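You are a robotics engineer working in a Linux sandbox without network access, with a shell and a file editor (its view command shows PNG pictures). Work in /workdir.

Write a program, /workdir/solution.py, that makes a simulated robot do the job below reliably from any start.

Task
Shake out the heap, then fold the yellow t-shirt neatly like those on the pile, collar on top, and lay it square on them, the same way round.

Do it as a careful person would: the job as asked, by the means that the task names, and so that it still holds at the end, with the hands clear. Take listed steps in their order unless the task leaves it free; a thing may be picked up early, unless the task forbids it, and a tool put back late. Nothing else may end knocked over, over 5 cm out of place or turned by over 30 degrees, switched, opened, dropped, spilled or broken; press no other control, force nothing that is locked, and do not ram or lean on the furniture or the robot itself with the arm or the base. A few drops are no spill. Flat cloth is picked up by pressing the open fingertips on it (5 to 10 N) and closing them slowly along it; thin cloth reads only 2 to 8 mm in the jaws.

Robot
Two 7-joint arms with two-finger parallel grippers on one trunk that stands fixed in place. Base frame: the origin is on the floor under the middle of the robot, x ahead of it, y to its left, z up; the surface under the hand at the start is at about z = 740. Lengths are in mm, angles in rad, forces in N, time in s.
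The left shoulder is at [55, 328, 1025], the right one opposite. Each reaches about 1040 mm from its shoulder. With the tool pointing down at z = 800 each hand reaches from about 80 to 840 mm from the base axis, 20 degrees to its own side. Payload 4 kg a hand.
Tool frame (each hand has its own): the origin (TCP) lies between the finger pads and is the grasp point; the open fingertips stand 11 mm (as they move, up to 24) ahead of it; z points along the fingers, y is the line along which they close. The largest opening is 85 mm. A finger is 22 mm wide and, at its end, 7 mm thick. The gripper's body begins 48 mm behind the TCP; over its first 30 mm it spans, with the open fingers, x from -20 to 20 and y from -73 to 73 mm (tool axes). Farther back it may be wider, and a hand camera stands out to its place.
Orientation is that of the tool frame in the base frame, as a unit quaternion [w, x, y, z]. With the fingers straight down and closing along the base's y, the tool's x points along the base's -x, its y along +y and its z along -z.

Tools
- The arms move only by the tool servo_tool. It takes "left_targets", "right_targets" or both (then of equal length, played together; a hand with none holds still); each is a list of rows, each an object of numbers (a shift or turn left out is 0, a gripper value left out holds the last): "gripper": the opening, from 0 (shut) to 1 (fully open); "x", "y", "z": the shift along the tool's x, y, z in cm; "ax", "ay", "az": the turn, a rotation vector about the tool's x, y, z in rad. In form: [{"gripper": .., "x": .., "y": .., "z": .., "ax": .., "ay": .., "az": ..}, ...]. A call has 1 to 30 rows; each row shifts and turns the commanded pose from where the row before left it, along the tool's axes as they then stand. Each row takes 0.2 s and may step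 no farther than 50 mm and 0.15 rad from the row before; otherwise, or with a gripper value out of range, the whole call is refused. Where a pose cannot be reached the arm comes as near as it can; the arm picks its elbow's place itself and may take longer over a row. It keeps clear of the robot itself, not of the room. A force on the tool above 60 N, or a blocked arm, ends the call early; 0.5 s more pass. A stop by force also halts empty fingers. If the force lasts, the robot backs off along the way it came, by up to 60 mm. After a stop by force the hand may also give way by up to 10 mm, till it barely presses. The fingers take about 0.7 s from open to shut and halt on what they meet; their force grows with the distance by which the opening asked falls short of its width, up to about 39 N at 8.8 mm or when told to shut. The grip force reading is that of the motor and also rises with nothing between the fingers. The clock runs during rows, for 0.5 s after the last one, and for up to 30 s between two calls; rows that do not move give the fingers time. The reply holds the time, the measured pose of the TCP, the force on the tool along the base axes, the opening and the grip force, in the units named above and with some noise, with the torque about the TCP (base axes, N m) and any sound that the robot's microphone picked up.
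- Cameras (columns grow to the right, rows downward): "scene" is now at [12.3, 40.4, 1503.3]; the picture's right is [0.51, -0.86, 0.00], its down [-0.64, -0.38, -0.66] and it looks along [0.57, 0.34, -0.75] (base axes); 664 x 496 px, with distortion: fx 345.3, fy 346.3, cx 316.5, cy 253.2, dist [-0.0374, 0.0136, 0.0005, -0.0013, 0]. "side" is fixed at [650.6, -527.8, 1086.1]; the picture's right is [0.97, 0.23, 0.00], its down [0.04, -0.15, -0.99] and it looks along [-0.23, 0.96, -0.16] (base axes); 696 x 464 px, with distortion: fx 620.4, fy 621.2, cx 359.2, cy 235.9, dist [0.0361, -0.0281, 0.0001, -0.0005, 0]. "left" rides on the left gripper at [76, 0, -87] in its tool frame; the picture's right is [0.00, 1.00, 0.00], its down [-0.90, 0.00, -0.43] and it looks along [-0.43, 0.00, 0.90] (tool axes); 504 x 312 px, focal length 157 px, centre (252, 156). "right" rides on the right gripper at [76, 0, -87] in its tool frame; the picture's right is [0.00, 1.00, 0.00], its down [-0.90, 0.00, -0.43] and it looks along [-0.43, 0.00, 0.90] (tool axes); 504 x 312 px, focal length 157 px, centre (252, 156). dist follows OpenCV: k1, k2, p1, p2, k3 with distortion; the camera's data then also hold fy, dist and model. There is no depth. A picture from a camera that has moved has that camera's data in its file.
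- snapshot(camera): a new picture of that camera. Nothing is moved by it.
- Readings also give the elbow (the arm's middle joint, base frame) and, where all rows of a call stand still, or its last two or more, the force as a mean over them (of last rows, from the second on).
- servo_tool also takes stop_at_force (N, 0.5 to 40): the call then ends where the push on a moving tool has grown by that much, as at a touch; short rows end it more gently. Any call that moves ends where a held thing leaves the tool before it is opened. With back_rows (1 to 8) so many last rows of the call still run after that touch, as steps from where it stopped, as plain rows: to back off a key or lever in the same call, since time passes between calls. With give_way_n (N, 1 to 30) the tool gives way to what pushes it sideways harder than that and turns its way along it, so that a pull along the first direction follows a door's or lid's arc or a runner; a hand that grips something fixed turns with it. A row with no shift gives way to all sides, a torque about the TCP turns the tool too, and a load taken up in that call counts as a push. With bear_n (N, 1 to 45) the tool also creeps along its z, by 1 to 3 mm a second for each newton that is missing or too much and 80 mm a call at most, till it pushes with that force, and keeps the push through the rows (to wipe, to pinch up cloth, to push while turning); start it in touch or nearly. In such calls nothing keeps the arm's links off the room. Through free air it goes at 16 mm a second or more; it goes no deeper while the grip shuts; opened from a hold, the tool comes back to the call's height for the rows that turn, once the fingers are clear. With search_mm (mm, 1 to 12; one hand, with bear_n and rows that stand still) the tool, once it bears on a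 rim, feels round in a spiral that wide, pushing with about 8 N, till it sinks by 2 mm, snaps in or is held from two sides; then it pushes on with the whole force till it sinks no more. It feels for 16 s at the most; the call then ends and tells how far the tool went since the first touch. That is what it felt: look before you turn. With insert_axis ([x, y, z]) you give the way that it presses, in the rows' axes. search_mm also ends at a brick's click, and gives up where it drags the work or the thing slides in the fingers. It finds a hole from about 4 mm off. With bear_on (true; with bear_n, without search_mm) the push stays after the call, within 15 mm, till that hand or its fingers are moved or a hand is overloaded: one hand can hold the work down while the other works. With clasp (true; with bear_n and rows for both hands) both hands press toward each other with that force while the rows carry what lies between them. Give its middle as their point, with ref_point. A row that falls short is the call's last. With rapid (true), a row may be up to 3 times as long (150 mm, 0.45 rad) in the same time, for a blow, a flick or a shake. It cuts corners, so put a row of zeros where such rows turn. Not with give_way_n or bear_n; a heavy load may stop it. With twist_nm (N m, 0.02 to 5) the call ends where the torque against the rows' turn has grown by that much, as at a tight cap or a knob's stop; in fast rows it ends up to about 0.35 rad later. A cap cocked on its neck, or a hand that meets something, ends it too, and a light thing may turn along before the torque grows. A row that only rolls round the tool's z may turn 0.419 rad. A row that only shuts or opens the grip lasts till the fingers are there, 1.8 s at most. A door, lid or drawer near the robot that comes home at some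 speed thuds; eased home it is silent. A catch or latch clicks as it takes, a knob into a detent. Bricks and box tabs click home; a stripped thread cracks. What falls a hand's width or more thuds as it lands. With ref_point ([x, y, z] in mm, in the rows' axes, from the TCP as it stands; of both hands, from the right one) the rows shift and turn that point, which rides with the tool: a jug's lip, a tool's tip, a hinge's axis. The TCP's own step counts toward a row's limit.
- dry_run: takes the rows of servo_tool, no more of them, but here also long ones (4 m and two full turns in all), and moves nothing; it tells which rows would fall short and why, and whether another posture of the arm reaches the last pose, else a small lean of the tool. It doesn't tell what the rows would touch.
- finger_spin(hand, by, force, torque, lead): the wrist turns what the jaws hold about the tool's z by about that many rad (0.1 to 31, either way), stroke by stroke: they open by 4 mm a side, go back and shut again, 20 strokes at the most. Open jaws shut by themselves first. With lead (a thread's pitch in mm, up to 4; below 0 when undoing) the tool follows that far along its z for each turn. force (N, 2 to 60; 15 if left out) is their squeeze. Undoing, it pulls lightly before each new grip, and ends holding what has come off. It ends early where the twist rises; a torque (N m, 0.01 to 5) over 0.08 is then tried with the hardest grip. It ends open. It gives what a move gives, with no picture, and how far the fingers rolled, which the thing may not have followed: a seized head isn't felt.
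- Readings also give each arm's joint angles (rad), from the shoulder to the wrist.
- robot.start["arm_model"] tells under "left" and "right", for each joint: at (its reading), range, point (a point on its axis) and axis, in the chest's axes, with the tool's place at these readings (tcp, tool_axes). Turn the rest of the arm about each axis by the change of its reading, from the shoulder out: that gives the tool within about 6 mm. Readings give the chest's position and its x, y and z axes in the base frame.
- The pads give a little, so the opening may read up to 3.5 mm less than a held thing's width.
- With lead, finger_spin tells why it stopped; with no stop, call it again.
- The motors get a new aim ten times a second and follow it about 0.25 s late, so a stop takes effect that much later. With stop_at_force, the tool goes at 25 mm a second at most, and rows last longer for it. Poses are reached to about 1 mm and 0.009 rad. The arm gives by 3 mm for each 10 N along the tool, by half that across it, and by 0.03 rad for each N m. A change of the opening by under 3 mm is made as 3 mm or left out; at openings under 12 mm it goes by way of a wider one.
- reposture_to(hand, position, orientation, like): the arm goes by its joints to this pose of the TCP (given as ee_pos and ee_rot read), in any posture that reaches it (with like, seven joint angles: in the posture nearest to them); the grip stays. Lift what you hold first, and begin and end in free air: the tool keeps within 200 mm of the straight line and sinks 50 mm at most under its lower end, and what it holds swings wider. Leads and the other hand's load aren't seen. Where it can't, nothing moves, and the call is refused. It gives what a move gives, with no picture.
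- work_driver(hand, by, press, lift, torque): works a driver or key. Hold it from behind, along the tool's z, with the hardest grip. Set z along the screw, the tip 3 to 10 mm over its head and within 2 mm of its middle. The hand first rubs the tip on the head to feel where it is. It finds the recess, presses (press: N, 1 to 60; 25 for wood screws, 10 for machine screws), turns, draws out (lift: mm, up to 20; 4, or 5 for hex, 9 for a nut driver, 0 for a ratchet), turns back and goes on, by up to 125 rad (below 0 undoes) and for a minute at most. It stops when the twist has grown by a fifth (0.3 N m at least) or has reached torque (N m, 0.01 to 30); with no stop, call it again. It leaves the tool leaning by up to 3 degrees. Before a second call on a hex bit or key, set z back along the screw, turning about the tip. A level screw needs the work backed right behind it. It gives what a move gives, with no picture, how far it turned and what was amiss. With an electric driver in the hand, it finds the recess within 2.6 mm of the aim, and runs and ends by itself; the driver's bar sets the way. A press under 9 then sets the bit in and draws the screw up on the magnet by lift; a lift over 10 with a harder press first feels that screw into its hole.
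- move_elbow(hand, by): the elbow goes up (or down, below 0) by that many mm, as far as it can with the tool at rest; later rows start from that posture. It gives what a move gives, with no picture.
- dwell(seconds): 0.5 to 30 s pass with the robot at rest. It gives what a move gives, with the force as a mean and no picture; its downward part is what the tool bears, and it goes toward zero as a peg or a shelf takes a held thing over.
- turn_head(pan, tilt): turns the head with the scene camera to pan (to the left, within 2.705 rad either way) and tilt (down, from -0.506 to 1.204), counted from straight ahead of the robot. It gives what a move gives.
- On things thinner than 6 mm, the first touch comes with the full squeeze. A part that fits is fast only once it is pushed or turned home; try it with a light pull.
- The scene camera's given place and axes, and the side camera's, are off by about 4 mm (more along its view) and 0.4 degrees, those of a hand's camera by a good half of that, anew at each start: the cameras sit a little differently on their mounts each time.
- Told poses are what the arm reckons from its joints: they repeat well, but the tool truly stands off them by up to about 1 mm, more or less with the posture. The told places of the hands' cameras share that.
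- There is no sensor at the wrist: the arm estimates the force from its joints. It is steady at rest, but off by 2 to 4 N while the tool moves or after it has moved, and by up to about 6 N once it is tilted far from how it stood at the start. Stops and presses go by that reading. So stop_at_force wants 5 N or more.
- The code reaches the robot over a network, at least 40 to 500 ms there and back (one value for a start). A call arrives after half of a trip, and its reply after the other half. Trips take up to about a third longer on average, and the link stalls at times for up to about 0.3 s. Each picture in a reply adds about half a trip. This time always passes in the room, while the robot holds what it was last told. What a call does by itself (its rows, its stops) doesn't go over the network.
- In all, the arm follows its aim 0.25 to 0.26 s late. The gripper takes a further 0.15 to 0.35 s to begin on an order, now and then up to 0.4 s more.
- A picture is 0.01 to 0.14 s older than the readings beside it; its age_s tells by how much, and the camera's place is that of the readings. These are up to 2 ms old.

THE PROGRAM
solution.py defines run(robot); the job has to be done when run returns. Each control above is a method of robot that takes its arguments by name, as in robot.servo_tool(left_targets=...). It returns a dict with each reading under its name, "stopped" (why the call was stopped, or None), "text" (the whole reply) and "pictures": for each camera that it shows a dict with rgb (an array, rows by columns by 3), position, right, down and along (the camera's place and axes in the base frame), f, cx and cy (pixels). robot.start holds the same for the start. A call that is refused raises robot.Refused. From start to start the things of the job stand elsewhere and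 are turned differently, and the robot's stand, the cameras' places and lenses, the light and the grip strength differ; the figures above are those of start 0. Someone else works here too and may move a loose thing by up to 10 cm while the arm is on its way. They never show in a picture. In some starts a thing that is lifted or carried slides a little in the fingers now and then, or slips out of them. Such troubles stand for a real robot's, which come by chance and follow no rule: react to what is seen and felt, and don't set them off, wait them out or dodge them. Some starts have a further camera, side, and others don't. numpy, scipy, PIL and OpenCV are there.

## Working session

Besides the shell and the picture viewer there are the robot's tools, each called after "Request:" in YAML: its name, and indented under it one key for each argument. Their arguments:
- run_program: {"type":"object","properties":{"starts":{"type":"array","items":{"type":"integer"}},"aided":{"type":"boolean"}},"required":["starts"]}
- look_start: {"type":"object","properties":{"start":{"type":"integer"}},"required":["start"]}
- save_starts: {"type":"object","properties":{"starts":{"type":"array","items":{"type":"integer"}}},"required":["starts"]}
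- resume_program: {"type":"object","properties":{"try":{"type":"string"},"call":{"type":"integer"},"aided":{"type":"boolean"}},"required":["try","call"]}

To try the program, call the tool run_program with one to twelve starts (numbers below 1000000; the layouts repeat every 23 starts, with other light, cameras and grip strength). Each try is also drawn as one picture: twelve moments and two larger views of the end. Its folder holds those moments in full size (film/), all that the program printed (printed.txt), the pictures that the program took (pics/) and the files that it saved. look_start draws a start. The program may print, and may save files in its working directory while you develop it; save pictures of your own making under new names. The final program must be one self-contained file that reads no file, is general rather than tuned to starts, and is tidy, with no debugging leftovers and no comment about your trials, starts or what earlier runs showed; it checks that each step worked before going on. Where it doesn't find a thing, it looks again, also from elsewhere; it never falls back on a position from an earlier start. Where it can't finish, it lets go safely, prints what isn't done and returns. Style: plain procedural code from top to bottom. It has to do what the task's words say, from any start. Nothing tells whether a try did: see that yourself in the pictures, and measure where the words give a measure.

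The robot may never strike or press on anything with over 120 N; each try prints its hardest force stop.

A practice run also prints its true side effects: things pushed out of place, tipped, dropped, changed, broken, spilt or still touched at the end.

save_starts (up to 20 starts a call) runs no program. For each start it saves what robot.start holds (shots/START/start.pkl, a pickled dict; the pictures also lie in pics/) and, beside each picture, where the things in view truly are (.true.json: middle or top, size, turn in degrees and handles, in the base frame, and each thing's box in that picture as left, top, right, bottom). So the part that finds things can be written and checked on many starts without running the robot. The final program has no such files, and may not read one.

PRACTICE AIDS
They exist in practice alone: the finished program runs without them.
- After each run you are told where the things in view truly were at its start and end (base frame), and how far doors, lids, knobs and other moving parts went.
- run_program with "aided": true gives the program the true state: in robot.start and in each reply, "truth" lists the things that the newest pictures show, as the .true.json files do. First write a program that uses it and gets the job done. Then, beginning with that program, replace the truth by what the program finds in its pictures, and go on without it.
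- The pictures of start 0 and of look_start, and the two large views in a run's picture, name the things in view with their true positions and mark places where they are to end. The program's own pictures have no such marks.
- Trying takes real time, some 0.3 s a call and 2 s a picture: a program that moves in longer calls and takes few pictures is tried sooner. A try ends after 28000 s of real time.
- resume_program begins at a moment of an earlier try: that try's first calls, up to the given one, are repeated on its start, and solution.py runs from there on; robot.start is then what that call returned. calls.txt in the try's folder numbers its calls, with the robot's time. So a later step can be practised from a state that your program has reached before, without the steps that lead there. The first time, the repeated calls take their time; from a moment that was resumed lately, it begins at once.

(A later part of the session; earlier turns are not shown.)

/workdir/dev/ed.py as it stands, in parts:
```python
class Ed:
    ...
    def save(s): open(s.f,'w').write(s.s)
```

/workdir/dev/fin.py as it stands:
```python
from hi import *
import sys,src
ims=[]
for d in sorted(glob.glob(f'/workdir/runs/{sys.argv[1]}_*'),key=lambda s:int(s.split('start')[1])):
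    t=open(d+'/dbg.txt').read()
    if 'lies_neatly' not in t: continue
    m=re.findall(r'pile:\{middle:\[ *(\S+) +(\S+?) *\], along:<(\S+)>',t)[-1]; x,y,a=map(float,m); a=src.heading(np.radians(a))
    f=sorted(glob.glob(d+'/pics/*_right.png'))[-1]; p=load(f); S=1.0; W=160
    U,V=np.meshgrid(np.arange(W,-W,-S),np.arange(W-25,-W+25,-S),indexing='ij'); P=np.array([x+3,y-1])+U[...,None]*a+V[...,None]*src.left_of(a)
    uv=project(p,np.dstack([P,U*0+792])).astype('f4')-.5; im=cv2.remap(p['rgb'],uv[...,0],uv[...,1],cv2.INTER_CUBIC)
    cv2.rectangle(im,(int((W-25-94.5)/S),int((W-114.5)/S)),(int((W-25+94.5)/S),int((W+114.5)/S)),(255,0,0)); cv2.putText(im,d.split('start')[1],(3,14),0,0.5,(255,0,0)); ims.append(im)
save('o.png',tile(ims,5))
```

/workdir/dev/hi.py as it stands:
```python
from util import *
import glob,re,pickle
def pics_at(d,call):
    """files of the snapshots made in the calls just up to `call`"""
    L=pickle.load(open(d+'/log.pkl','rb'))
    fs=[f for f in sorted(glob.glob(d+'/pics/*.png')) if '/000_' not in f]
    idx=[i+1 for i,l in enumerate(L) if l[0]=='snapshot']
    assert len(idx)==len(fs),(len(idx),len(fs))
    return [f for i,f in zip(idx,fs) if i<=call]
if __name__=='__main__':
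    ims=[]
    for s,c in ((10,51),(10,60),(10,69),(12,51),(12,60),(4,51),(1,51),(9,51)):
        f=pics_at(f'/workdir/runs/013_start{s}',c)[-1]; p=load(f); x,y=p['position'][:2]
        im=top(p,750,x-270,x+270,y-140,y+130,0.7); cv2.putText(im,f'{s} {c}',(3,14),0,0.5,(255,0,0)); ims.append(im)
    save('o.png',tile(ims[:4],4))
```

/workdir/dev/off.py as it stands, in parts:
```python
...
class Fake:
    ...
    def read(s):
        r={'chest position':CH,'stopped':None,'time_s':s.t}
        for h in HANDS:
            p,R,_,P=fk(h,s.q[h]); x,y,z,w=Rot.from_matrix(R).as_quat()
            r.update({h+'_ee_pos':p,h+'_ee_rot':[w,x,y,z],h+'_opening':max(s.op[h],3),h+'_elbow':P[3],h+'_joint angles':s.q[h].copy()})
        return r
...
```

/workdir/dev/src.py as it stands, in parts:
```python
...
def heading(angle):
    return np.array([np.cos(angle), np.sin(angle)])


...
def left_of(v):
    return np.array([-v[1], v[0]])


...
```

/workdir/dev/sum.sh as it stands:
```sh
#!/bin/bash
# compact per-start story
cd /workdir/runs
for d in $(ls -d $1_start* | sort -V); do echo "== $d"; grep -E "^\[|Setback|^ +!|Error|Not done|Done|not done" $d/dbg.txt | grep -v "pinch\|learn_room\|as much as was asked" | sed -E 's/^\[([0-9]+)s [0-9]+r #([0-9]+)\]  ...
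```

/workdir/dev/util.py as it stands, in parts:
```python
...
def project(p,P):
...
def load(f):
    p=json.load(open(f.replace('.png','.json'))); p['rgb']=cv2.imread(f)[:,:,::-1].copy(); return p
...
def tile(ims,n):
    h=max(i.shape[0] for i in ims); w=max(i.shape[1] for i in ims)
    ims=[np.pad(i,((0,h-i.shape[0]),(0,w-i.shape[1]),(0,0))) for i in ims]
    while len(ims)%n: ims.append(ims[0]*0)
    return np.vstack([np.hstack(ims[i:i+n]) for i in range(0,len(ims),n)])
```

Request:
run_program:
  starts: [21,22,33,34,25,26,30,38,39,40,23,28]
  aided: false

```text
start 21: the program ran to its end; ended at 248 s after 105 calls; force stops 0; side effects: none; picture: runs/022_start21/film.png
truly, at the start (base frame, mm): yellow t-shirt middle [590.0, 288.0, 772.0], its own corners (two of the hem, then the upper outer ends) [[608.0, 365.0, 741.0], [595.0, 293.0, 741.0], [481.0, 268.0, 741.0], [679.0, 318.0, 741.0]], the middle of its top edge [544.0, 214.0, 745.0], 20% lying open
truly, at the end (base frame, mm): yellow t-shirt middle [419.0, -529.0, 797.0], its own corners (two of the hem, then the upper outer ends) [[491.0, -466.0, 783.0], [528.0, -556.0, 789.0], [443.0, -515.0, 804.0], [468.0, -505.0, 813.0]], the middle of its top edge [532.0, -504.0, 783.0], 29% lying open; folded yellow t-shirt middle [435.0, -524.0, 771.0], turned -75.0 degrees; folded yellow t-shirt middle [444.0, -512.0, 750.0], turned -77.0 degrees

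start 22: the program ran to its end; ended at 318 s after 121 calls; force stops 0; side effects: none; picture: runs/022_start22/film.png
truly, at the start (base frame, mm): yellow t-shirt middle [579.0, 327.0, 772.0], its own corners (two of the hem, then the upper outer ends) [[600.0, 404.0, 741.0], [584.0, 333.0, 741.0], [469.0, 313.0, 741.0], [669.0, 354.0, 741.0]], the middle of its top edge [530.0, 256.0, 745.0], 21% lying open
truly, at the end (base frame, mm): yellow t-shirt middle [487.0, -458.0, 796.0], its own corners (two of the hem, then the upper outer ends) [[567.0, -363.0, 786.0], [576.0, -463.0, 791.0], [520.0, -422.0, 792.0], [510.0, -486.0, 795.0]], the middle of its top edge [594.0, -407.0, 783.0], 28% lying open; folded yellow t-shirt middle [500.0, -451.0, 771.0], turned -66.0 degrees; folded yellow t-shirt middle [507.0, -444.0, 750.0], turned -68.0 degrees

start 33: the program ran to its end; ended at 481 s after 184 calls; force stops 0; side effects: none; picture: runs/022_start33/film.png
truly, at the start (base frame, mm): yellow t-shirt middle [658.0, 287.0, 772.0], its own corners (two of the hem, then the upper outer ends) [[681.0, 363.0, 741.0], [663.0, 292.0, 741.0], [548.0, 275.0, 741.0], [749.0, 312.0, 741.0]], the middle of its top edge [607.0, 216.0, 745.0], 20% lying open
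truly, at the end (base frame, mm): yellow t-shirt middle [444.0, -25.0, 749.0], its own corners (two of the hem, then the upper outer ends) [[402.0, 235.0, 750.0], [578.0, 50.0, 742.0], [416.0, -245.0, 741.0], [609.0, 5.0, 746.0]], the middle of its top edge [435.0, -181.0, 755.0], 51% lying open; folded yellow t-shirt middle [564.0, -521.0, 771.0], turned -80.0 degrees; folded yellow t-shirt middle [575.0, -509.0, 750.0], turned -83.0 degrees

start 34: the program ran to its end; ended at 248 s after 105 calls; force stops 0; side effects: none; picture: runs/022_start34/film.png
truly, at the start (base frame, mm): yellow t-shirt middle [680.0, 273.0, 772.0], its own corners (two of the hem, then the upper outer ends) [[685.0, 352.0, 741.0], [684.0, 279.0, 741.0], [576.0, 236.0, 741.0], [763.0, 318.0, 741.0]], the middle of its top edge [647.0, 193.0, 745.0], 20% lying open
truly, at the end (base frame, mm): yellow t-shirt middle [473.0, -487.0, 796.0], its own corners (two of the hem, then the upper outer ends) [[563.0, -454.0, 787.0], [545.0, -547.0, 792.0], [511.0, -516.0, 809.0], [499.0, -491.0, 790.0]], the middle of its top edge [596.0, -502.0, 783.0], 31% lying open; folded yellow t-shirt middle [481.0, -490.0, 771.0], turned -96.0 degrees; folded yellow t-shirt middle [491.0, -492.0, 750.0], turned -99.0 degrees

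start 25: the program ran to its end; ended at 482 s after 181 calls; force stops 0; side effects: none; picture: runs/022_start25/film.png
truly, at the start (base frame, mm): yellow t-shirt middle [691.0, 347.0, 772.0], its own corners (two of the hem, then the upper outer ends) [[685.0, 426.0, 741.0], [695.0, 353.0, 741.0], [594.0, 295.0, 741.0], [767.0, 403.0, 741.0]], the middle of its top edge [671.0, 262.0, 745.0], 20% lying open
truly, at the end (base frame, mm): yellow t-shirt middle [527.0, -9.0, 749.0], its own corners (two of the hem, then the upper outer ends) [[739.0, 131.0, 747.0], [682.0, -176.0, 747.0], [445.0, -205.0, 741.0], [422.0, 214.0, 765.0]], the middle of its top edge [524.0, -14.0, 746.0], 65% lying open; folded yellow t-shirt middle [592.0, -463.0, 771.0], turned -96.0 degrees; folded yellow t-shirt middle [602.0, -465.0, 750.0], turned -98.0 degrees

start 26: the program ran to its end; ended at 264 s after 105 calls; force stops 0; side effects: none; picture: runs/022_start26/film.png
truly, at the start (base frame, mm): yellow t-shirt middle [593.0, 250.0, 772.0], its own corners (two of the hem, then the upper outer ends) [[611.0, 327.0, 741.0], [598.0, 255.0, 741.0], [485.0, 229.0, 741.0], [682.0, 281.0, 741.0]], the middle of its top edge [548.0, 175.0, 745.0], 21% lying open
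truly, at the end (base frame, mm): yellow t-shirt middle [401.0, -480.0, 797.0], its own corners (two of the hem, then the upper outer ends) [[452.0, -428.0, 791.0], [497.0, -511.0, 791.0], [447.0, -485.0, 789.0], [451.0, -446.0, 806.0]], the middle of its top edge [529.0, -448.0, 777.0], 30% lying open; folded yellow t-shirt middle [409.0, -478.0, 771.0], turned -73.0 degrees; folded yellow t-shirt middle [418.0, -466.0, 750.0], turned -76.0 degrees

start 30: the program ran to its end; ended at 288 s after 121 calls; force stops 0; side effects: none; picture: runs/022_start30/film.png
truly, at the start (base frame, mm): yellow t-shirt middle [614.0, 305.0, 772.0], its own corners (two of the hem, then the upper outer ends) [[642.0, 379.0, 741.0], [620.0, 310.0, 741.0], [504.0, 299.0, 741.0], [707.0, 325.0, 741.0]], the middle of its top edge [560.0, 237.0, 745.0], 20% lying open
truly, at the end (base frame, mm): yellow t-shirt middle [443.0, -444.0, 796.0], its own corners (two of the hem, then the upper outer ends) [[522.0, -398.0, 786.0], [527.0, -481.0, 789.0], [495.0, -462.0, 808.0], [491.0, -451.0, 793.0]], the middle of its top edge [563.0, -435.0, 783.0], 29% lying open; folded yellow t-shirt middle [453.0, -445.0, 771.0], turned -86.0 degrees; folded yellow t-shirt middle [466.0, -438.0, 750.0], turned -88.0 degrees

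start 38: the program ran to its end; ended at 482 s after 210 calls; force stops 0; side effects: none; picture: runs/022_start38/film.png
truly, at the start (base frame, mm): yellow t-shirt middle [594.0, 282.0, 772.0], its own corners (two of the hem, then the upper outer ends) [[598.0, 361.0, 741.0], [598.0, 288.0, 741.0], [491.0, 243.0, 741.0], [676.0, 329.0, 741.0]], the middle of its top edge [563.0, 201.0, 745.0], 20% lying open
truly, at the end (base frame, mm): yellow t-shirt middle [511.0, -25.0, 753.0], its own corners (two of the hem, then the upper outer ends) [[495.0, -121.0, 744.0], [524.0, -121.0, 744.0], [491.0, -53.0, 747.0], [489.0, -59.0, 749.0]], the middle of its top edge [506.0, -137.0, 742.0], 29% lying open; folded yellow t-shirt middle [455.0, -485.0, 771.0], turned -87.0 degrees; folded yellow t-shirt middle [465.0, -480.0, 750.0], turned -90.0 degrees

start 39: the program ran to its end; ended at 309 s after 121 calls; force stops 0; side effects: none; picture: runs/022_start39/film.png
truly, at the start (base frame, mm): yellow t-shirt middle [533.0, 343.0, 772.0], its own corners (two of the hem, then the upper outer ends) [[541.0, 421.0, 741.0], [537.0, 349.0, 741.0], [428.0, 309.0, 741.0], [617.0, 385.0, 741.0]], the middle of its top edge [497.0, 263.0, 745.0], 20% lying open
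truly, at the end (base frame, mm): yellow t-shirt middle [415.0, -463.0, 795.0], its own corners (two of the hem, then the upper outer ends) [[480.0, -376.0, 783.0], [511.0, -490.0, 786.0], [446.0, -437.0, 800.0], [461.0, -451.0, 804.0]], the middle of its top edge [527.0, -438.0, 783.0], 30% lying open; folded yellow t-shirt middle [427.0, -464.0, 771.0], turned -77.0 degrees; folded yellow t-shirt middle [438.0, -452.0, 750.0], turned -79.0 degrees

start 40: the program ran to its end; ended at 483 s after 215 calls; force stops 0; side effects: tee is still touched; picture: runs/022_start40/film.png
truly, at the start (base frame, mm): yellow t-shirt middle [570.0, 289.0, 772.0], its own corners (two of the hem, then the upper outer ends) [[599.0, 363.0, 741.0], [576.0, 294.0, 741.0], [460.0, 285.0, 741.0], [663.0, 308.0, 741.0]], the middle of its top edge [515.0, 223.0, 745.0], 20% lying open
truly, at the end (base frame, mm): yellow t-shirt middle [393.0, -481.0, 796.0], its own corners (two of the hem, then the upper outer ends) [[499.0, -445.0, 798.0], [460.0, -534.0, 791.0], [423.0, -539.0, 804.0], [412.0, -461.0, 792.0]], the middle of its top edge [501.0, -505.0, 783.0], 24% lying open; folded yellow t-shirt middle [400.0, -480.0, 771.0], turned -107.0 degrees; folded yellow t-shirt middle [409.0, -478.0, 750.0], turned -110.0 degrees

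start 23: the program ran to its end; ended at 483 s after 204 calls; force stops 0; side effects: none; picture: runs/022_start23/film.png
truly, at the start (base frame, mm): yellow t-shirt middle [628.0, 331.0, 772.0], its own corners (two of the hem, then the upper outer ends) [[628.0, 410.0, 741.0], [632.0, 337.0, 741.0], [527.0, 286.0, 741.0], [708.0, 382.0, 741.0]], the middle of its top edge [601.0, 248.0, 745.0], 20% lying open
truly, at the end (base frame, mm): yellow t-shirt middle [512.0, -41.0, 755.0], its own corners (two of the hem, then the upper outer ends) [[491.0, -137.0, 753.0], [531.0, -146.0, 744.0], [543.0, -40.0, 761.0], [499.0, -95.0, 757.0]], the middle of its top edge [526.0, -154.0, 742.0], 26% lying open; folded yellow t-shirt middle [501.0, -443.0, 771.0], turned -91.0 degrees; folded yellow t-shirt middle [511.0, -441.0, 750.0], turned -94.0 degrees

start 28: the program ran to its end; ended at 244 s after 105 calls; force stops 0; side effects: none; picture: runs/022_start28/film.png
truly, at the start (base frame, mm): yellow t-shirt middle [621.0, 262.0, 772.0], its own corners (two of the hem, then the upper outer ends) [[611.0, 340.0, 741.0], [624.0, 269.0, 741.0], [525.0, 206.0, 741.0], [694.0, 321.0, 741.0]], the middle of its top edge [603.0, 177.0, 745.0], 20% lying open
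truly, at the end (base frame, mm): yellow t-shirt middle [397.0, -513.0, 796.0], its own corners (two of the hem, then the upper outer ends) [[484.0, -506.0, 787.0], [463.0, -575.0, 788.0], [410.0, -556.0, 812.0], [447.0, -500.0, 813.0]], the middle of its top edge [515.0, -543.0, 783.0], 29% lying open; folded yellow t-shirt middle [412.0, -510.0, 771.0], turned -104.0 degrees; folded yellow t-shirt middle [421.0, -511.0, 750.0], turned -107.0 degrees
```

```bash
cd /workdir/dev; ./sum.sh 022; grep -H "overhang\|max elbow" ../runs/022*/dbg.txt | sed -E 's/room.*max/max/' ; python3 fin.py 022
```

```text
== 022_start21
open_heap@46#22 lay_strip@57#27 spread@84#34 lay_by_hem@108#46 fold_side@140#60 fold_side@156#69 fold_in_half@172#78 take_by_crease@195#89 lay_on_pile@215#95 let_go@229#99 Done: the shirt lies folded on the pile. 
== 022_start22
open_heap@52#22 lay_strip@66#27 spread@93#34 spread@129#50 lay_by_hem@158#62 fold_side@193#76 fold_side@212#85 fold_in_half@231#94 take_by_crease@260#105 lay_on_pile@282#111 let_go@297#115 Done: the shirt lies folded on the pile. 
== 022_start23
open_heap@48#22 lay_strip@59#27 spread@86#34 lay_by_hem@108#46 fold_side@139#60 fold_side@156#69 fold_in_half@171#78 take_by_crease@195#89 lay_on_pile@214#95 let_go@227#99 take_off_pile@245#105 lay_strip@260#111 let_go@275#114 open_heap@289#123 lay_strip@302#128 spread@328#135 spread@365#151 lay_by_hem@392#163 fold_side@427#177 fold_side@443#186 fold_in_half@458#195 
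== 022_start25
open_heap@55#22 lay_strip@68#27 spread@95#34 lay_by_hem@120#46 fold_side@153#60 fold_side@170#69 fold_in_half@188#78 take_by_crease@214#89 lay_on_pile@234#95 let_go@248#99 take_off_pile@269#105 lay_strip@286#111 let_go@302#114 open_heap@319#123 lay_strip@332#128 spread@359#135 open_heap@384#147 lay_strip@398#152 spread@425#159 spread@460#175 
== 022_start26
open_heap@49#22 lay_strip@62#27 spread@90#34 lay_by_hem@115#46 fold_side@148#60 fold_side@165#69 fold_in_half@182#78 take_by_crease@208#89 lay_on_pile@228#95 let_go@243#99 Done: the shirt lies folded on the pile. 
== 022_start28
open_heap@45#22 lay_strip@57#27 spread@84#34 lay_by_hem@107#46 fold_side@139#60 fold_side@155#69 fold_in_half@169#78 take_by_crease@191#89 lay_on_pile@210#95 let_go@224#99 Done: the shirt lies folded on the pile. 
== 022_start30
open_heap@46#22 lay_strip@58#27 spread@82#34 spread@117#50 lay_by_hem@144#62 fold_side@177#76 fold_side@194#85 fold_in_half@210#94 take_by_crease@234#105 lay_on_pile@254#111 let_go@268#115 Done: the shirt lies folded on the pile. 
== 022_start33
open_heap@50#22 lay_strip@64#27 spread@92#34 lay_by_hem@117#46 lay_by_hem@151#60 ! 69 move_elbow ['left hand OOR: row 1'] fold_side@188#75 fold_side@204#84 fold_in_half@220#93 take_by_crease@247#104 lay_on_pile@268#110 let_go@282#114 take_off_pile@304#120 lay_strip@320#126 let_go@336#129 open_heap@351#138 lay_strip@364#143 spread@388#150 open_heap@414#162 lay_strip@428#167 spread@456#174 
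== 022_start34
open_heap@46#22 lay_strip@58#27 spread@82#34 lay_by_hem@107#46 fold_side@139#60 fold_side@155#69 fold_in_half@171#78 take_by_crease@195#89 lay_on_pile@215#95 let_go@228#99 Done: the shirt lies folded on the pile. 
== 022_start38
open_heap@46#22 lay_strip@57#27 spread@83#34 lay_by_hem@105#46 fold_side@134#60 fold_side@149#69 fold_in_half@165#78 take_by_crease@188#89 lay_on_pile@206#95 let_go@220#99 take_off_pile@240#105 lay_strip@255#111 let_go@269#114 open_heap@284#123 lay_strip@294#128 spread@319#135 spread@355#151 lay_by_hem@383#163 fold_side@414#177 fold_side@430#186 fold_in_half@445#195 take_by_crease@468#206 
== 022_start39
open_heap@51#22 lay_strip@65#27 spread@92#34 spread@129#50 lay_by_hem@154#62 fold_side@190#76 fold_side@208#85 fold_in_half@225#94 take_by_crease@252#105 lay_on_pile@275#111 let_go@288#115 Done: the shirt lies folded on the pile. 
== 022_start40
open_heap@46#22 lay_strip@57#27 spread@82#34 spread@115#50 lay_by_hem@142#62 fold_side@174#76 fold_side@191#85 fold_in_half@207#94 Setback: the folded shirt is not the size of those on the pile let_go@232#105 open_heap@244#114 lay_strip@256#119 lay_strip@288#128 spread@310#135 spread@341#151 lay_by_hem@368#163 fold_side@398#177 fold_side@415#186 fold_in_half@429#195 take_by_crease@453#206 lay_on_pile@472#212 
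../runs/022_start21/dbg.txt:overhang [-3.4  8.6  6.8 17.5] [ 1.4 -1.4 -3.6  3.6]
../runs/022_start21/dbg.txt:max elbow y 348.1 real 1260
../runs/022_start22/dbg.txt:overhang [ 1.9  4.   1.  12.9] [ 4.6 -4.6  1.5 -1.5]
../runs/022_start22/dbg.txt:max elbow y 350.1 real 2024
../runs/022_start23/dbg.txt:overhang [ 8.  -3.6  7.9 23.7] [ 13. -13.  -2.   2.]
../runs/022_start23/dbg.txt:max elbow y 351.0 real 2983
../runs/022_start25/dbg.txt:overhang [10.8 -2.4 20.8  4.5] [  9.4  -9.4  14.9 -14.9]
../runs/022_start25/dbg.txt:max elbow y 352.0 real 3023
../runs/022_start26/dbg.txt:overhang [15.8 -1.4  7.8 13.5] [ 23.6 -23.6   2.3  -2.3]
../runs/022_start26/dbg.txt:max elbow y 351.1 real 1461
../runs/022_start28/dbg.txt:overhang [ 4.9  4.4  1.9 15.5] [ 10.8 -10.8  -5.7   5.7]
../runs/022_start28/dbg.txt:max elbow y 353.0 real 1362
../runs/022_start30/dbg.txt:overhang [ 9.6  2.9 11.1 10.7] [ 12.9 -12.9   1.9  -1.9]
../runs/022_start30/dbg.txt:max elbow y 350.9 real 1884
../runs/022_start33/dbg.txt:overhang [12.7 -6.2 20.8 10.5] [ 17.8 -17.8   3.7  -3.7]
../runs/022_start33/dbg.txt:max elbow y 352.1 real 2987
../runs/022_start34/dbg.txt:overhang [11.8  1.9 12.7 11.1] [ 16.2 -16.2  -3.1   3.1]
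../runs/022_start34/dbg.txt:max elbow y 353.0 real 1311
../runs/022_start38/dbg.txt:overhang [ 9.7  2.7  8.6 20.1] [ 13.3 -13.3  -2.8   2.8]
../runs/022_start38/dbg.txt:max elbow y 351.0 real 2975
../runs/022_start39/dbg.txt:overhang [ 3.6  3.8 15.6  8.6] [ 13.7 -13.7  -0.9   0.9]
../runs/022_start39/dbg.txt:max elbow y 347.1 real 1867
../runs/022_start40/dbg.txt:max elbow y 352.1 real 3050
```

View /workdir/dev/o.png

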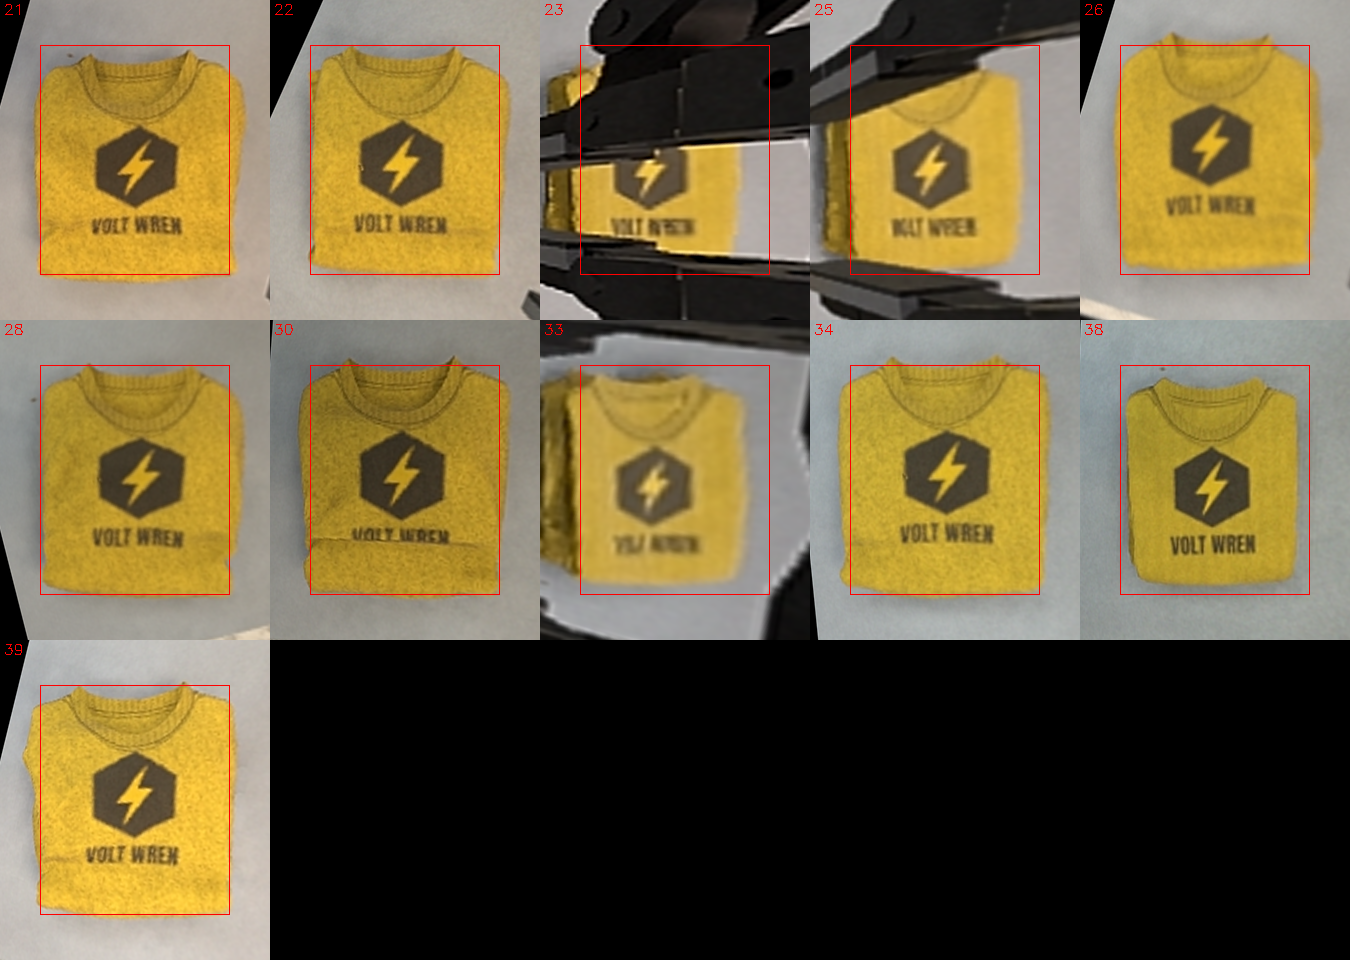

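```bash
cd /workdir/dev && cat fin.py st2.py hi.py; ls ../runs/022_start23/pics | tr '\n' ' '; sed -n 95,108p ../runs/022_start23/calls.txt | cut -c1-100
```

```text
from hi import *
import sys,src
ims=[]
for d in sorted(glob.glob(f'/workdir/runs/{sys.argv[1]}_*'),key=lambda s:int(s.split('start')[1])):
    t=open(d+'/dbg.txt').read()
    if 'lies_neatly' not in t: continue
    m=re.findall(r'pile:\{middle:\[ *(\S+) +(\S+?) *\], along:<(\S+)>',t)[-1]; x,y,a=map(float,m); a=src.heading(np.radians(a))
    f=sorted(glob.glob(d+'/pics/*_right.png'))[-1]; p=load(f); S=1.0; W=160
    U,V=np.meshgrid(np.arange(W,-W,-S),np.arange(W-25,-W+25,-S),indexing='ij'); P=np.array([x+3,y-1])+U[...,None]*a+V[...,None]*src.left_of(a)
    uv=project(p,np.dstack([P,U*0+792])).astype('f4')-.5; im=cv2.remap(p['rgb'],uv[...,0],uv[...,1],cv2.INTER_CUBIC)
    cv2.rectangle(im,(int((W-25-94.5)/S),int((W-114.5)/S)),(int((W-25+94.5)/S),int((W+114.5)/S)),(255,0,0)); cv2.putText(im,d.split('start')[1],(3,14),0,0.5,(255,0,0)); ims.append(im)
save('o.png',tile(ims,5))
from hi import *
import sys,src
# st2.py RUN step nth ncols ylo yhi z scale : hi-res mosaics of the survey just before step
run,step,nth,n,ylo,yhi,z,S=sys.argv[1:9]; ims=[]; S=float(S); xw=float(sys.argv[9]) if len(sys.argv)>9 else 130
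for r in run.split(','):
 for d in sorted(glob.glob(f'/workdir/runs/{r}'+('_*' if len(r)==3 else '')),key=lambda s:int(s.split('start')[1])):
    t=open(d+'/dbg.txt').read(); ms=list(re.finditer(r'#(\d+)\] '+step+r' ',t))
    for m in (ms if nth=='all' else ms[int(nth):][:1]):
        mid=np.array(re.findall(r'shirt_in -> patch\(area=\d+,mid=\[(.*?)\]',t[:m.start()])[-1].split(),float)
        ps=[load(f) for f in pics_at(d,int(m[1]))[-2:]]
        X,Y=np.meshgrid(np.arange(mid[0]+xw,mid[0]-xw,-S),np.arange(mid[1]+float(yhi),mid[1]+float(ylo),-S),indexing='ij'); P=np.dstack([X,Y,X*0+740+float(z)])
        im=np.zeros(P.shape,'u1'); best=np.full(X.shape,1e9)
        for p in ps:
            uv=project(p,P).astype('f4')-.5; dist=np.linalg.norm(P-p['position'],axis=2); ok=(dist<best)&(uv[...,1]>1)&(uv[...,1]<170)
            im[ok]=cv2.remap(p['rgb'],uv[...,0],uv[...,1],cv2.INTER_CUBIC)[ok]; best[ok]=dist[ok]
        g=im.astype('f4'); im=np.clip(g+1.2*(g-cv2.GaussianBlur(g,(0,0),8)),0,255).astype('u1')
        cv2.putText(im,d.split('start')[1]+'#'+m[1],(3,14),0,0.5,(255,0,0)); ims.append(im)
save('o.png',tile(ims,int(n)))
from util import *
import glob,re,pickle
def pics_at(d,call):
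    """files of the snapshots made in the calls just up to `call`"""
    L=pickle.load(open(d+'/log.pkl','rb'))
    fs=[f for f in sorted(glob.glob(d+'/pics/*.png')) if '/000_' not in f]
    idx=[i+1 for i,l in enumerate(L) if l[0]=='snapshot']
    assert len(idx)==len(fs),(len(idx),len(fs))
    return [f for i,f in zip(idx,fs) if i<=call]
if __name__=='__main__':
    ims=[]
    for s,c in ((10,51),(10,60),(10,69),(12,51),(12,60),(4,51),(1,51),(9,51)):
        f=pics_at(f'/workdir/runs/013_start{s}',c)[-1]; p=load(f); x,y=p['position'][:2]
        im=top(p,750,x-270,x+270,y-140,y+130,0.7); cv2.putText(im,f'{s} {c}',(3,14),0,0.5,(255,0,0)); ims.append(im)
    save('o.png',tile(ims[:4],4))
000_left.json 000_left.png 000_right.json 000_right.png 000_scene.json 000_scene.png 000_side.json 000_side.png 006_scene.json 006_scene.png 014_scene.json 014_scene.png 020_right.json 020_right.png 024_scene.json 024_scene.png 026_left.json 026_left.png 027_right.json 027_right.png 042_right.json 042_right.png 048_scene.json 048_scene.png 057_scene.json 057_scene.png 059_left.json 059_left.png 060_right.json 060_right.png 069_scene.json 069_scene.png 077_left.json 077_left.png 078_right.json 078_right.png 088_left.json 088_left.png 089_right.json 089_right.png 098_left.json 098_left.png 099_right.json 099_right.png 112_left.json 112_left.png 113_right.json 113_right.png 115_right.json 115_right.png 131_right.json 131_right.png 150_scene.json 150_scene.png 152_left.json 152_left.png 153_right.json 153_right.png 165_right.json 165_right.png 169_scene.json 169_scene.png 177_scene.json 177_scene.png 179_left.json 179_left.png 180_right.json 180_right.png 187_scene.json 187_scene.png 194_scene.json 194_scene.png 196_left.json 196_left.png 197_right.json 197_right.png 205_scene.json 205_scene.png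 211_left.json 211_left.png 212_right.json 212_right.png 221_left.json 221_left.png 222_right.json 222_right.png 231_left.json 231_left.png 232_right.json 232_right.png 95 214.0 s servo_tool
96 216.7 s servo_tool
97 218.5 s servo_tool
98 224.1 s servo_tool
99 227.2 s servo_tool
100 229.9 s servo_tool
101 233.6 s reposture_to
102 242.7 s reposture_to
103 243.9 s servo_tool
104 244.0 s snapshot
105 245.4 s servo_tool
106 247.3 s servo_tool
107 252.2 s servo_tool
108 254.1 s servo_tool
```

```bash
cd /workdir/dev && cat > fin.py <<'E'
from hi import *
import sys,src
ims=[]
for d in sorted(glob.glob(f'/workdir/runs/{sys.argv[1]}_*'),key=lambda s:int(s.split('start')[1])):
    t=open(d+'/dbg.txt').read(); L=pickle.load(open(d+'/log.pkl','rb'))
    for mm in re.finditer(r'#(\d+)\] lay_on_pile',t):
        nx=[i+1 for i,l in enumerate(L) if l[0]=='snapshot' and i+1>int(mm[1])]
        if not nx: continue
        m=re.findall(r'pile_in -> \{middle:\[ *(\S+) +(\S+?) *\], along:<(\S+)>',t[:mm.start()])[-1]; x,y,a=map(float,m); a=src.heading(np.radians(a))
        f=pics_at(d,nx[0])[-1]; p=load(f); S=1.0; W=150
        U,V=np.meshgrid(np.arange(W,-W,-S),np.arange(W-15,-W+15,-S),indexing='ij'); P=np.array([x+3,y-1])+U[...,None]*a+V[...,None]*src.left_of(a)
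        uv=project(p,np.dstack([P,U*0+792])).astype('f4')-.5; im=cv2.remap(p['rgb'],uv[...,0],uv[...,1],cv2.INTER_CUBIC)
        cv2.rectangle(im,(int((W-15-94.5)/S),int((W-114.5)/S)),(int((W-15+94.5)/S),int((W+114.5)/S)),(255,0,0)); cv2.putText(im,d.split('start')[1]+'#'+mm[1],(3,14),0,0.5,(255,0,0)); ims.append(im)
save('o.png',tile(ims,6))
E
python3 fin.py 022; cp o.png o2.png; python3 st2.py 022 take_by_crease 0 6 -140 140 14 1.1 140
```

```text
(no output)
```

View /workdir/dev/o2.png

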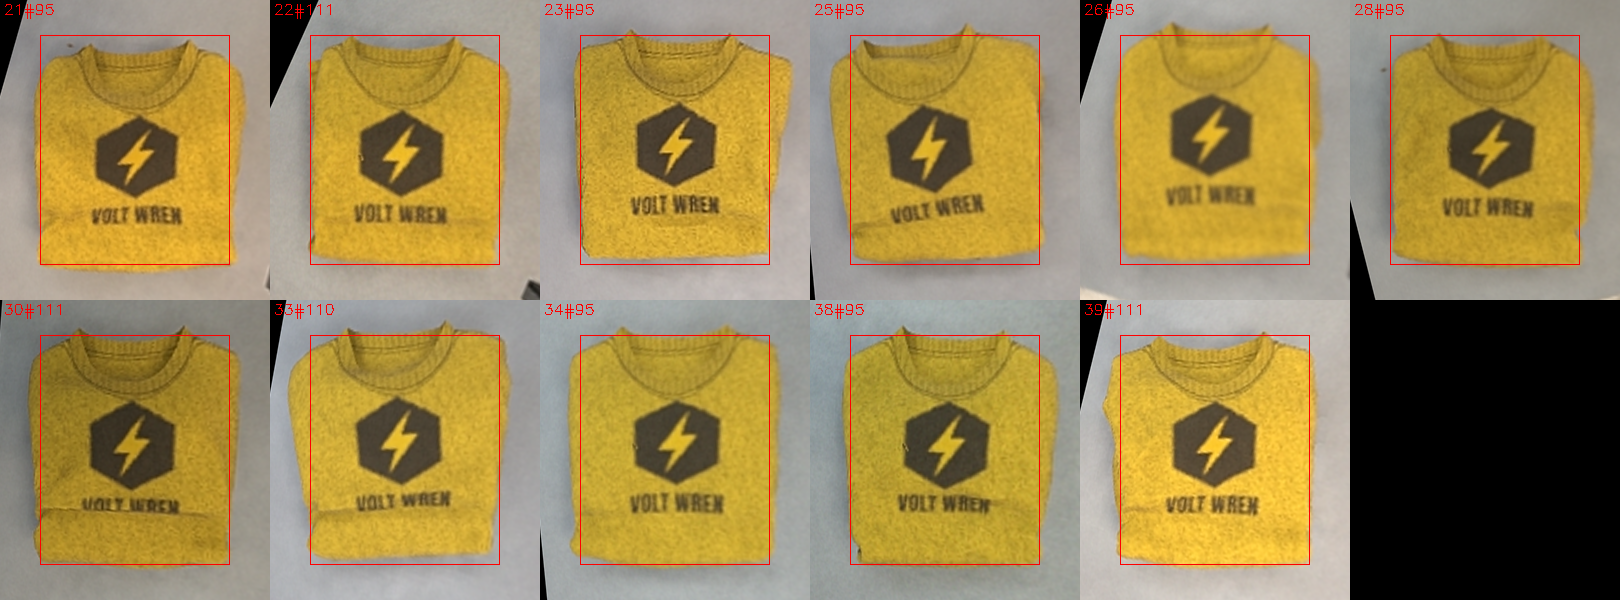

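View /workdir/dev/o.png

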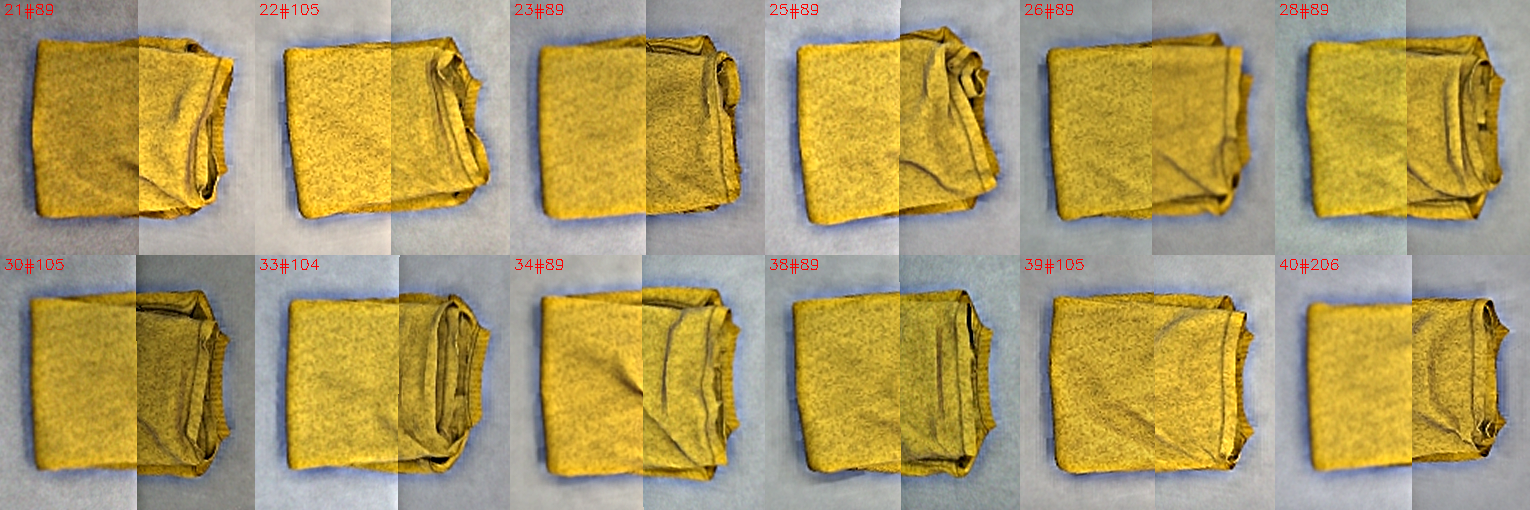

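```bash
cd /workdir/runs; for s in 25 22; do awk '/fold_side/{f=1} f{print} /lies_neatly/{exit}' 022_start$s/dbg.txt | grep -v "^      {" | cut -c1-230; echo; done; awk '/fold_in_half/{f=1} f{print} /Setback/{exit}' 022_start40/dbg.txt | cut -c1-200; cd ../dev; python3 st2.py 022 fold_in_half 0 4 -240 240 8 1.2 135; cp o.png o2.png; python3 st2.py 022_start40 let_go 0 1 -170 170 14 1 150
```

```text
[153s 658r #60] fold_side [patch(area=140100,mid=[622.4  41.3]), {origin:[603.3 252.8], up:<-86.1>, widths:[312.8 317.9]}, 1]
[157s 660r #62] pinch [{left:[[757.7 241.5], <-176.1>, arr], right:[[845.9 -49.5], <-176.1>, arr]}]
     shirt_in -> patch(area=107248,mid=[587.9  41.8])
     middle_line -> {origin:[574.4 250.8], up:<-85.4>, widths:[234.9 253.9]}
[170s 756r #69] fold_side [patch(area=107248,mid=[587.9  41.8]), {origin:[603.3 252.8], up:<-86.1>, widths:[312.8 317.9]}, -1]
[174s 759r #71] pinch [{left:[[459.8 223. ], <3.9>, arr], right:[[438.5 -88.7], <3.9>, arr]}]
     shirt_in -> patch(area=79604,mid=[619.6  43.3])
     middle_line -> {origin:[602.5 252.7], up:<-85.3>, widths:[171.9 193.4]}
[188s 874r #78] fold_in_half [patch(area=79604,mid=[619.6  43.3]), {origin:[603.3 252.8], up:<-86.1>, widths:[312.8 317.9]}]
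     middle_line -> {origin:[602.8 252.7], up:<-85.4>, widths:[169.6 190.9]}
     middle_line -> {origin:[602.9 252.7], up:<-85.4>, widths:[187.7 201.2]}
[197s 881r #81] pinch [{left:[[662.  264.2], <-85.4>, arr], right:[[542.5 254.2], <-85.4>, arr]}, 1.40, 30.00, 35]
     shirt_in -> patch(area=38936,mid=[624.6 -59. ])
     box_of -> {middle:[626.2 -60.8], along:<-83.3>, length:210.86, width:197.71, fill:0.93}
[214s 1027r #89] take_by_crease [patch(area=38936,mid=[624.6 -59. ]), {origin:[603.3 252.8], up:<-86.1>, widths:[312.8 317.9]}]
     box_of -> {middle:[ 589.1 -463.2], along:<-5.4>, length:216.93, width:182.42, fill:0.95}
     pile_in -> {middle:[ 589.1 -463.2], along:<-5.4>, length:216.93, width:182.42, fill:0.95, emblem:[ 584.6 -461.6], cells:arr}
     box_of -> {middle:[626.2 -60.8], along:<-83.3>, length:210.86, width:197.71, fill:0.93}
[227s 1037r #93] pinch [{left:[[545.6  34.8], <-83.3>, arr], right:[[683.1  44.1], <-83.3>, arr]}, 2.80, 35.00]
[234s 1112r #95] lay_on_pile [{middle:[626.2 -60.8], along:<-83.3>, length:210.86, width:197.71, fill:0.93}, {left:arr, right:arr}]
[248s 1393r #99] let_go []
     box_of -> {middle:[ 594. -460.], along:<-0.0>, length:222.00, width:206.00, fill:0.92}
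     pile_in -> {middle:[ 594. -460.], along:<-0.0>, length:222.00, width:206.00, fill:0.92, emblem:[ 595.4 -447.7], cells:arr}
overhang [10.8 -2.4 20.8  4.5] [  9.4  -9.4  14.9 -14.9]
     lies_neatly -> False

[193s 1006r #76] fold_side [patch(area=145652,mid=[526.5  48.9]), {origin:[514.5 262. ], up:<-85.8>, widths:[307.2 325.6]}, 1]
[198s 1010r #78] pinch [{left:[[664.4 251.7], <-175.8>, arr], right:[[767.5 -35.6], <-175.8>, arr]}]
     shirt_in -> patch(area=110712,mid=[488.5  48.6])
     middle_line -> {origin:[479.9 259.5], up:<-84.7>, widths:[226.3 253.2]}
[212s 1122r #85] fold_side [patch(area=110712,mid=[488.5  48.6]), {origin:[514.5 262. ], up:<-85.8>, widths:[307.2 325.6]}, -1]
[216s 1125r #87] pinch [{left:[[367.2 238.1], <4.2>, arr], right:[[296.1 -63.7], <4.2>, arr]}]
     shirt_in -> patch(area=74696,mid=[532.7  55.1])
     middle_line -> {origin:[513.3 261.9], up:<-83.8>, widths:[159.5 180.6]}
[231s 1257r #94] fold_in_half [patch(area=74696,mid=[532.7  55.1]), {origin:[514.5 262. ], up:<-85.8>, widths:[307.2 325.6]}]
     middle_line -> {origin:[512.1 261.9], up:<-83.0>, widths:[158.5 176.5]}
     middle_line -> {origin:[518.2 262.3], up:<-85.7>, widths:[178.8 187.1]}
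[241s 1266r #97] pinch [{left:[[571.  274.8], <-83.0>, arr], right:[[450.7 270.1], <-83.0>, arr]}, 1.40, 30.00, 35]
     shirt_in -> patch(area=37068,mid=[539.2 -48.1])
     box_of -> {middle:[539.8 -51.9], along:<-85.8>, length:213.65, width:185.21, fill:0.94}
[260s 1514r #105] take_by_crease [patch(area=37068,mid=[539.2 -48.1]), {origin:[514.5 262. ], up:<-85.8>, widths:[307.2 325.6]}]
     box_of -> {middle:[ 498.8 -450.9], along:<24.4>, length:215.52, width:181.02, fill:0.95}
     pile_in -> {middle:[ 498.8 -450.9], along:<24.4>, length:215.52, width:181.02, fill:0.95, emblem:[ 493.6 -452.4], cells:arr}
     box_of -> {middle:[539.8 -51.9], along:<-85.8>, length:213.65, width:185.21, fill:0.94}
[275s 1529r #109] pinch [{left:[[469.9  45.1], <-85.8>, arr], right:[[594.5  57.4], <-85.8>, arr]}, 2.80, 35.00]
[282s 1639r #111] lay_on_pile [{middle:[539.8 -51.9], along:<-85.8>, length:213.65, width:185.21, fill:0.94}, {left:arr, right:arr}]
[297s 2004r #115] let_go []
     box_of -> {middle:[ 500.  -455.9], along:<23.5>, length:220.42, width:194.11, fill:0.93}
     pile_in -> {middle:[ 500.  -455.9], along:<23.5>, length:220.42, width:194.11, fill:0.93, emblem:[ 497.2 -449.1], cells:arr}
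overhang [ 1.9  4.   1.  12.9] [ 4.6 -4.6  1.5 -1.5]
     lies_neatly -> True

[207s 1097r #94] fold_in_half [patch(area=77960,mid=[536.6  43.7]), {origin:[513.5 251.5], up:<-85.1>, widths:[307.5 311.4]}]
     middle_line -> {origin:[511.3 251.3], up:<-84.2>, widths:[157.6 183. ]}
     middle_line -> {origin:[498.5 250.2], up:<-80.2>, widths:[182.5 221. ]}
[216s 1104r #97] pinch [{left:[[569.9 268.8], <-84.2>, arr], right:[[450.1 260. ], <-84.2>, arr]}, 1.40, 30.00, 35]
      {'left': (3.2, 30.9), 'right': (4.8, 4.8)}
     shirt_in -> patch(area=39096,mid=[548.3 -55.1])
     box_of -> {middle:[554.5 -53.6], along:<-82.1>, length:206.73, width:215.38, fill:0.88}
Setback: the folded shirt is not the size of those on the pile
```

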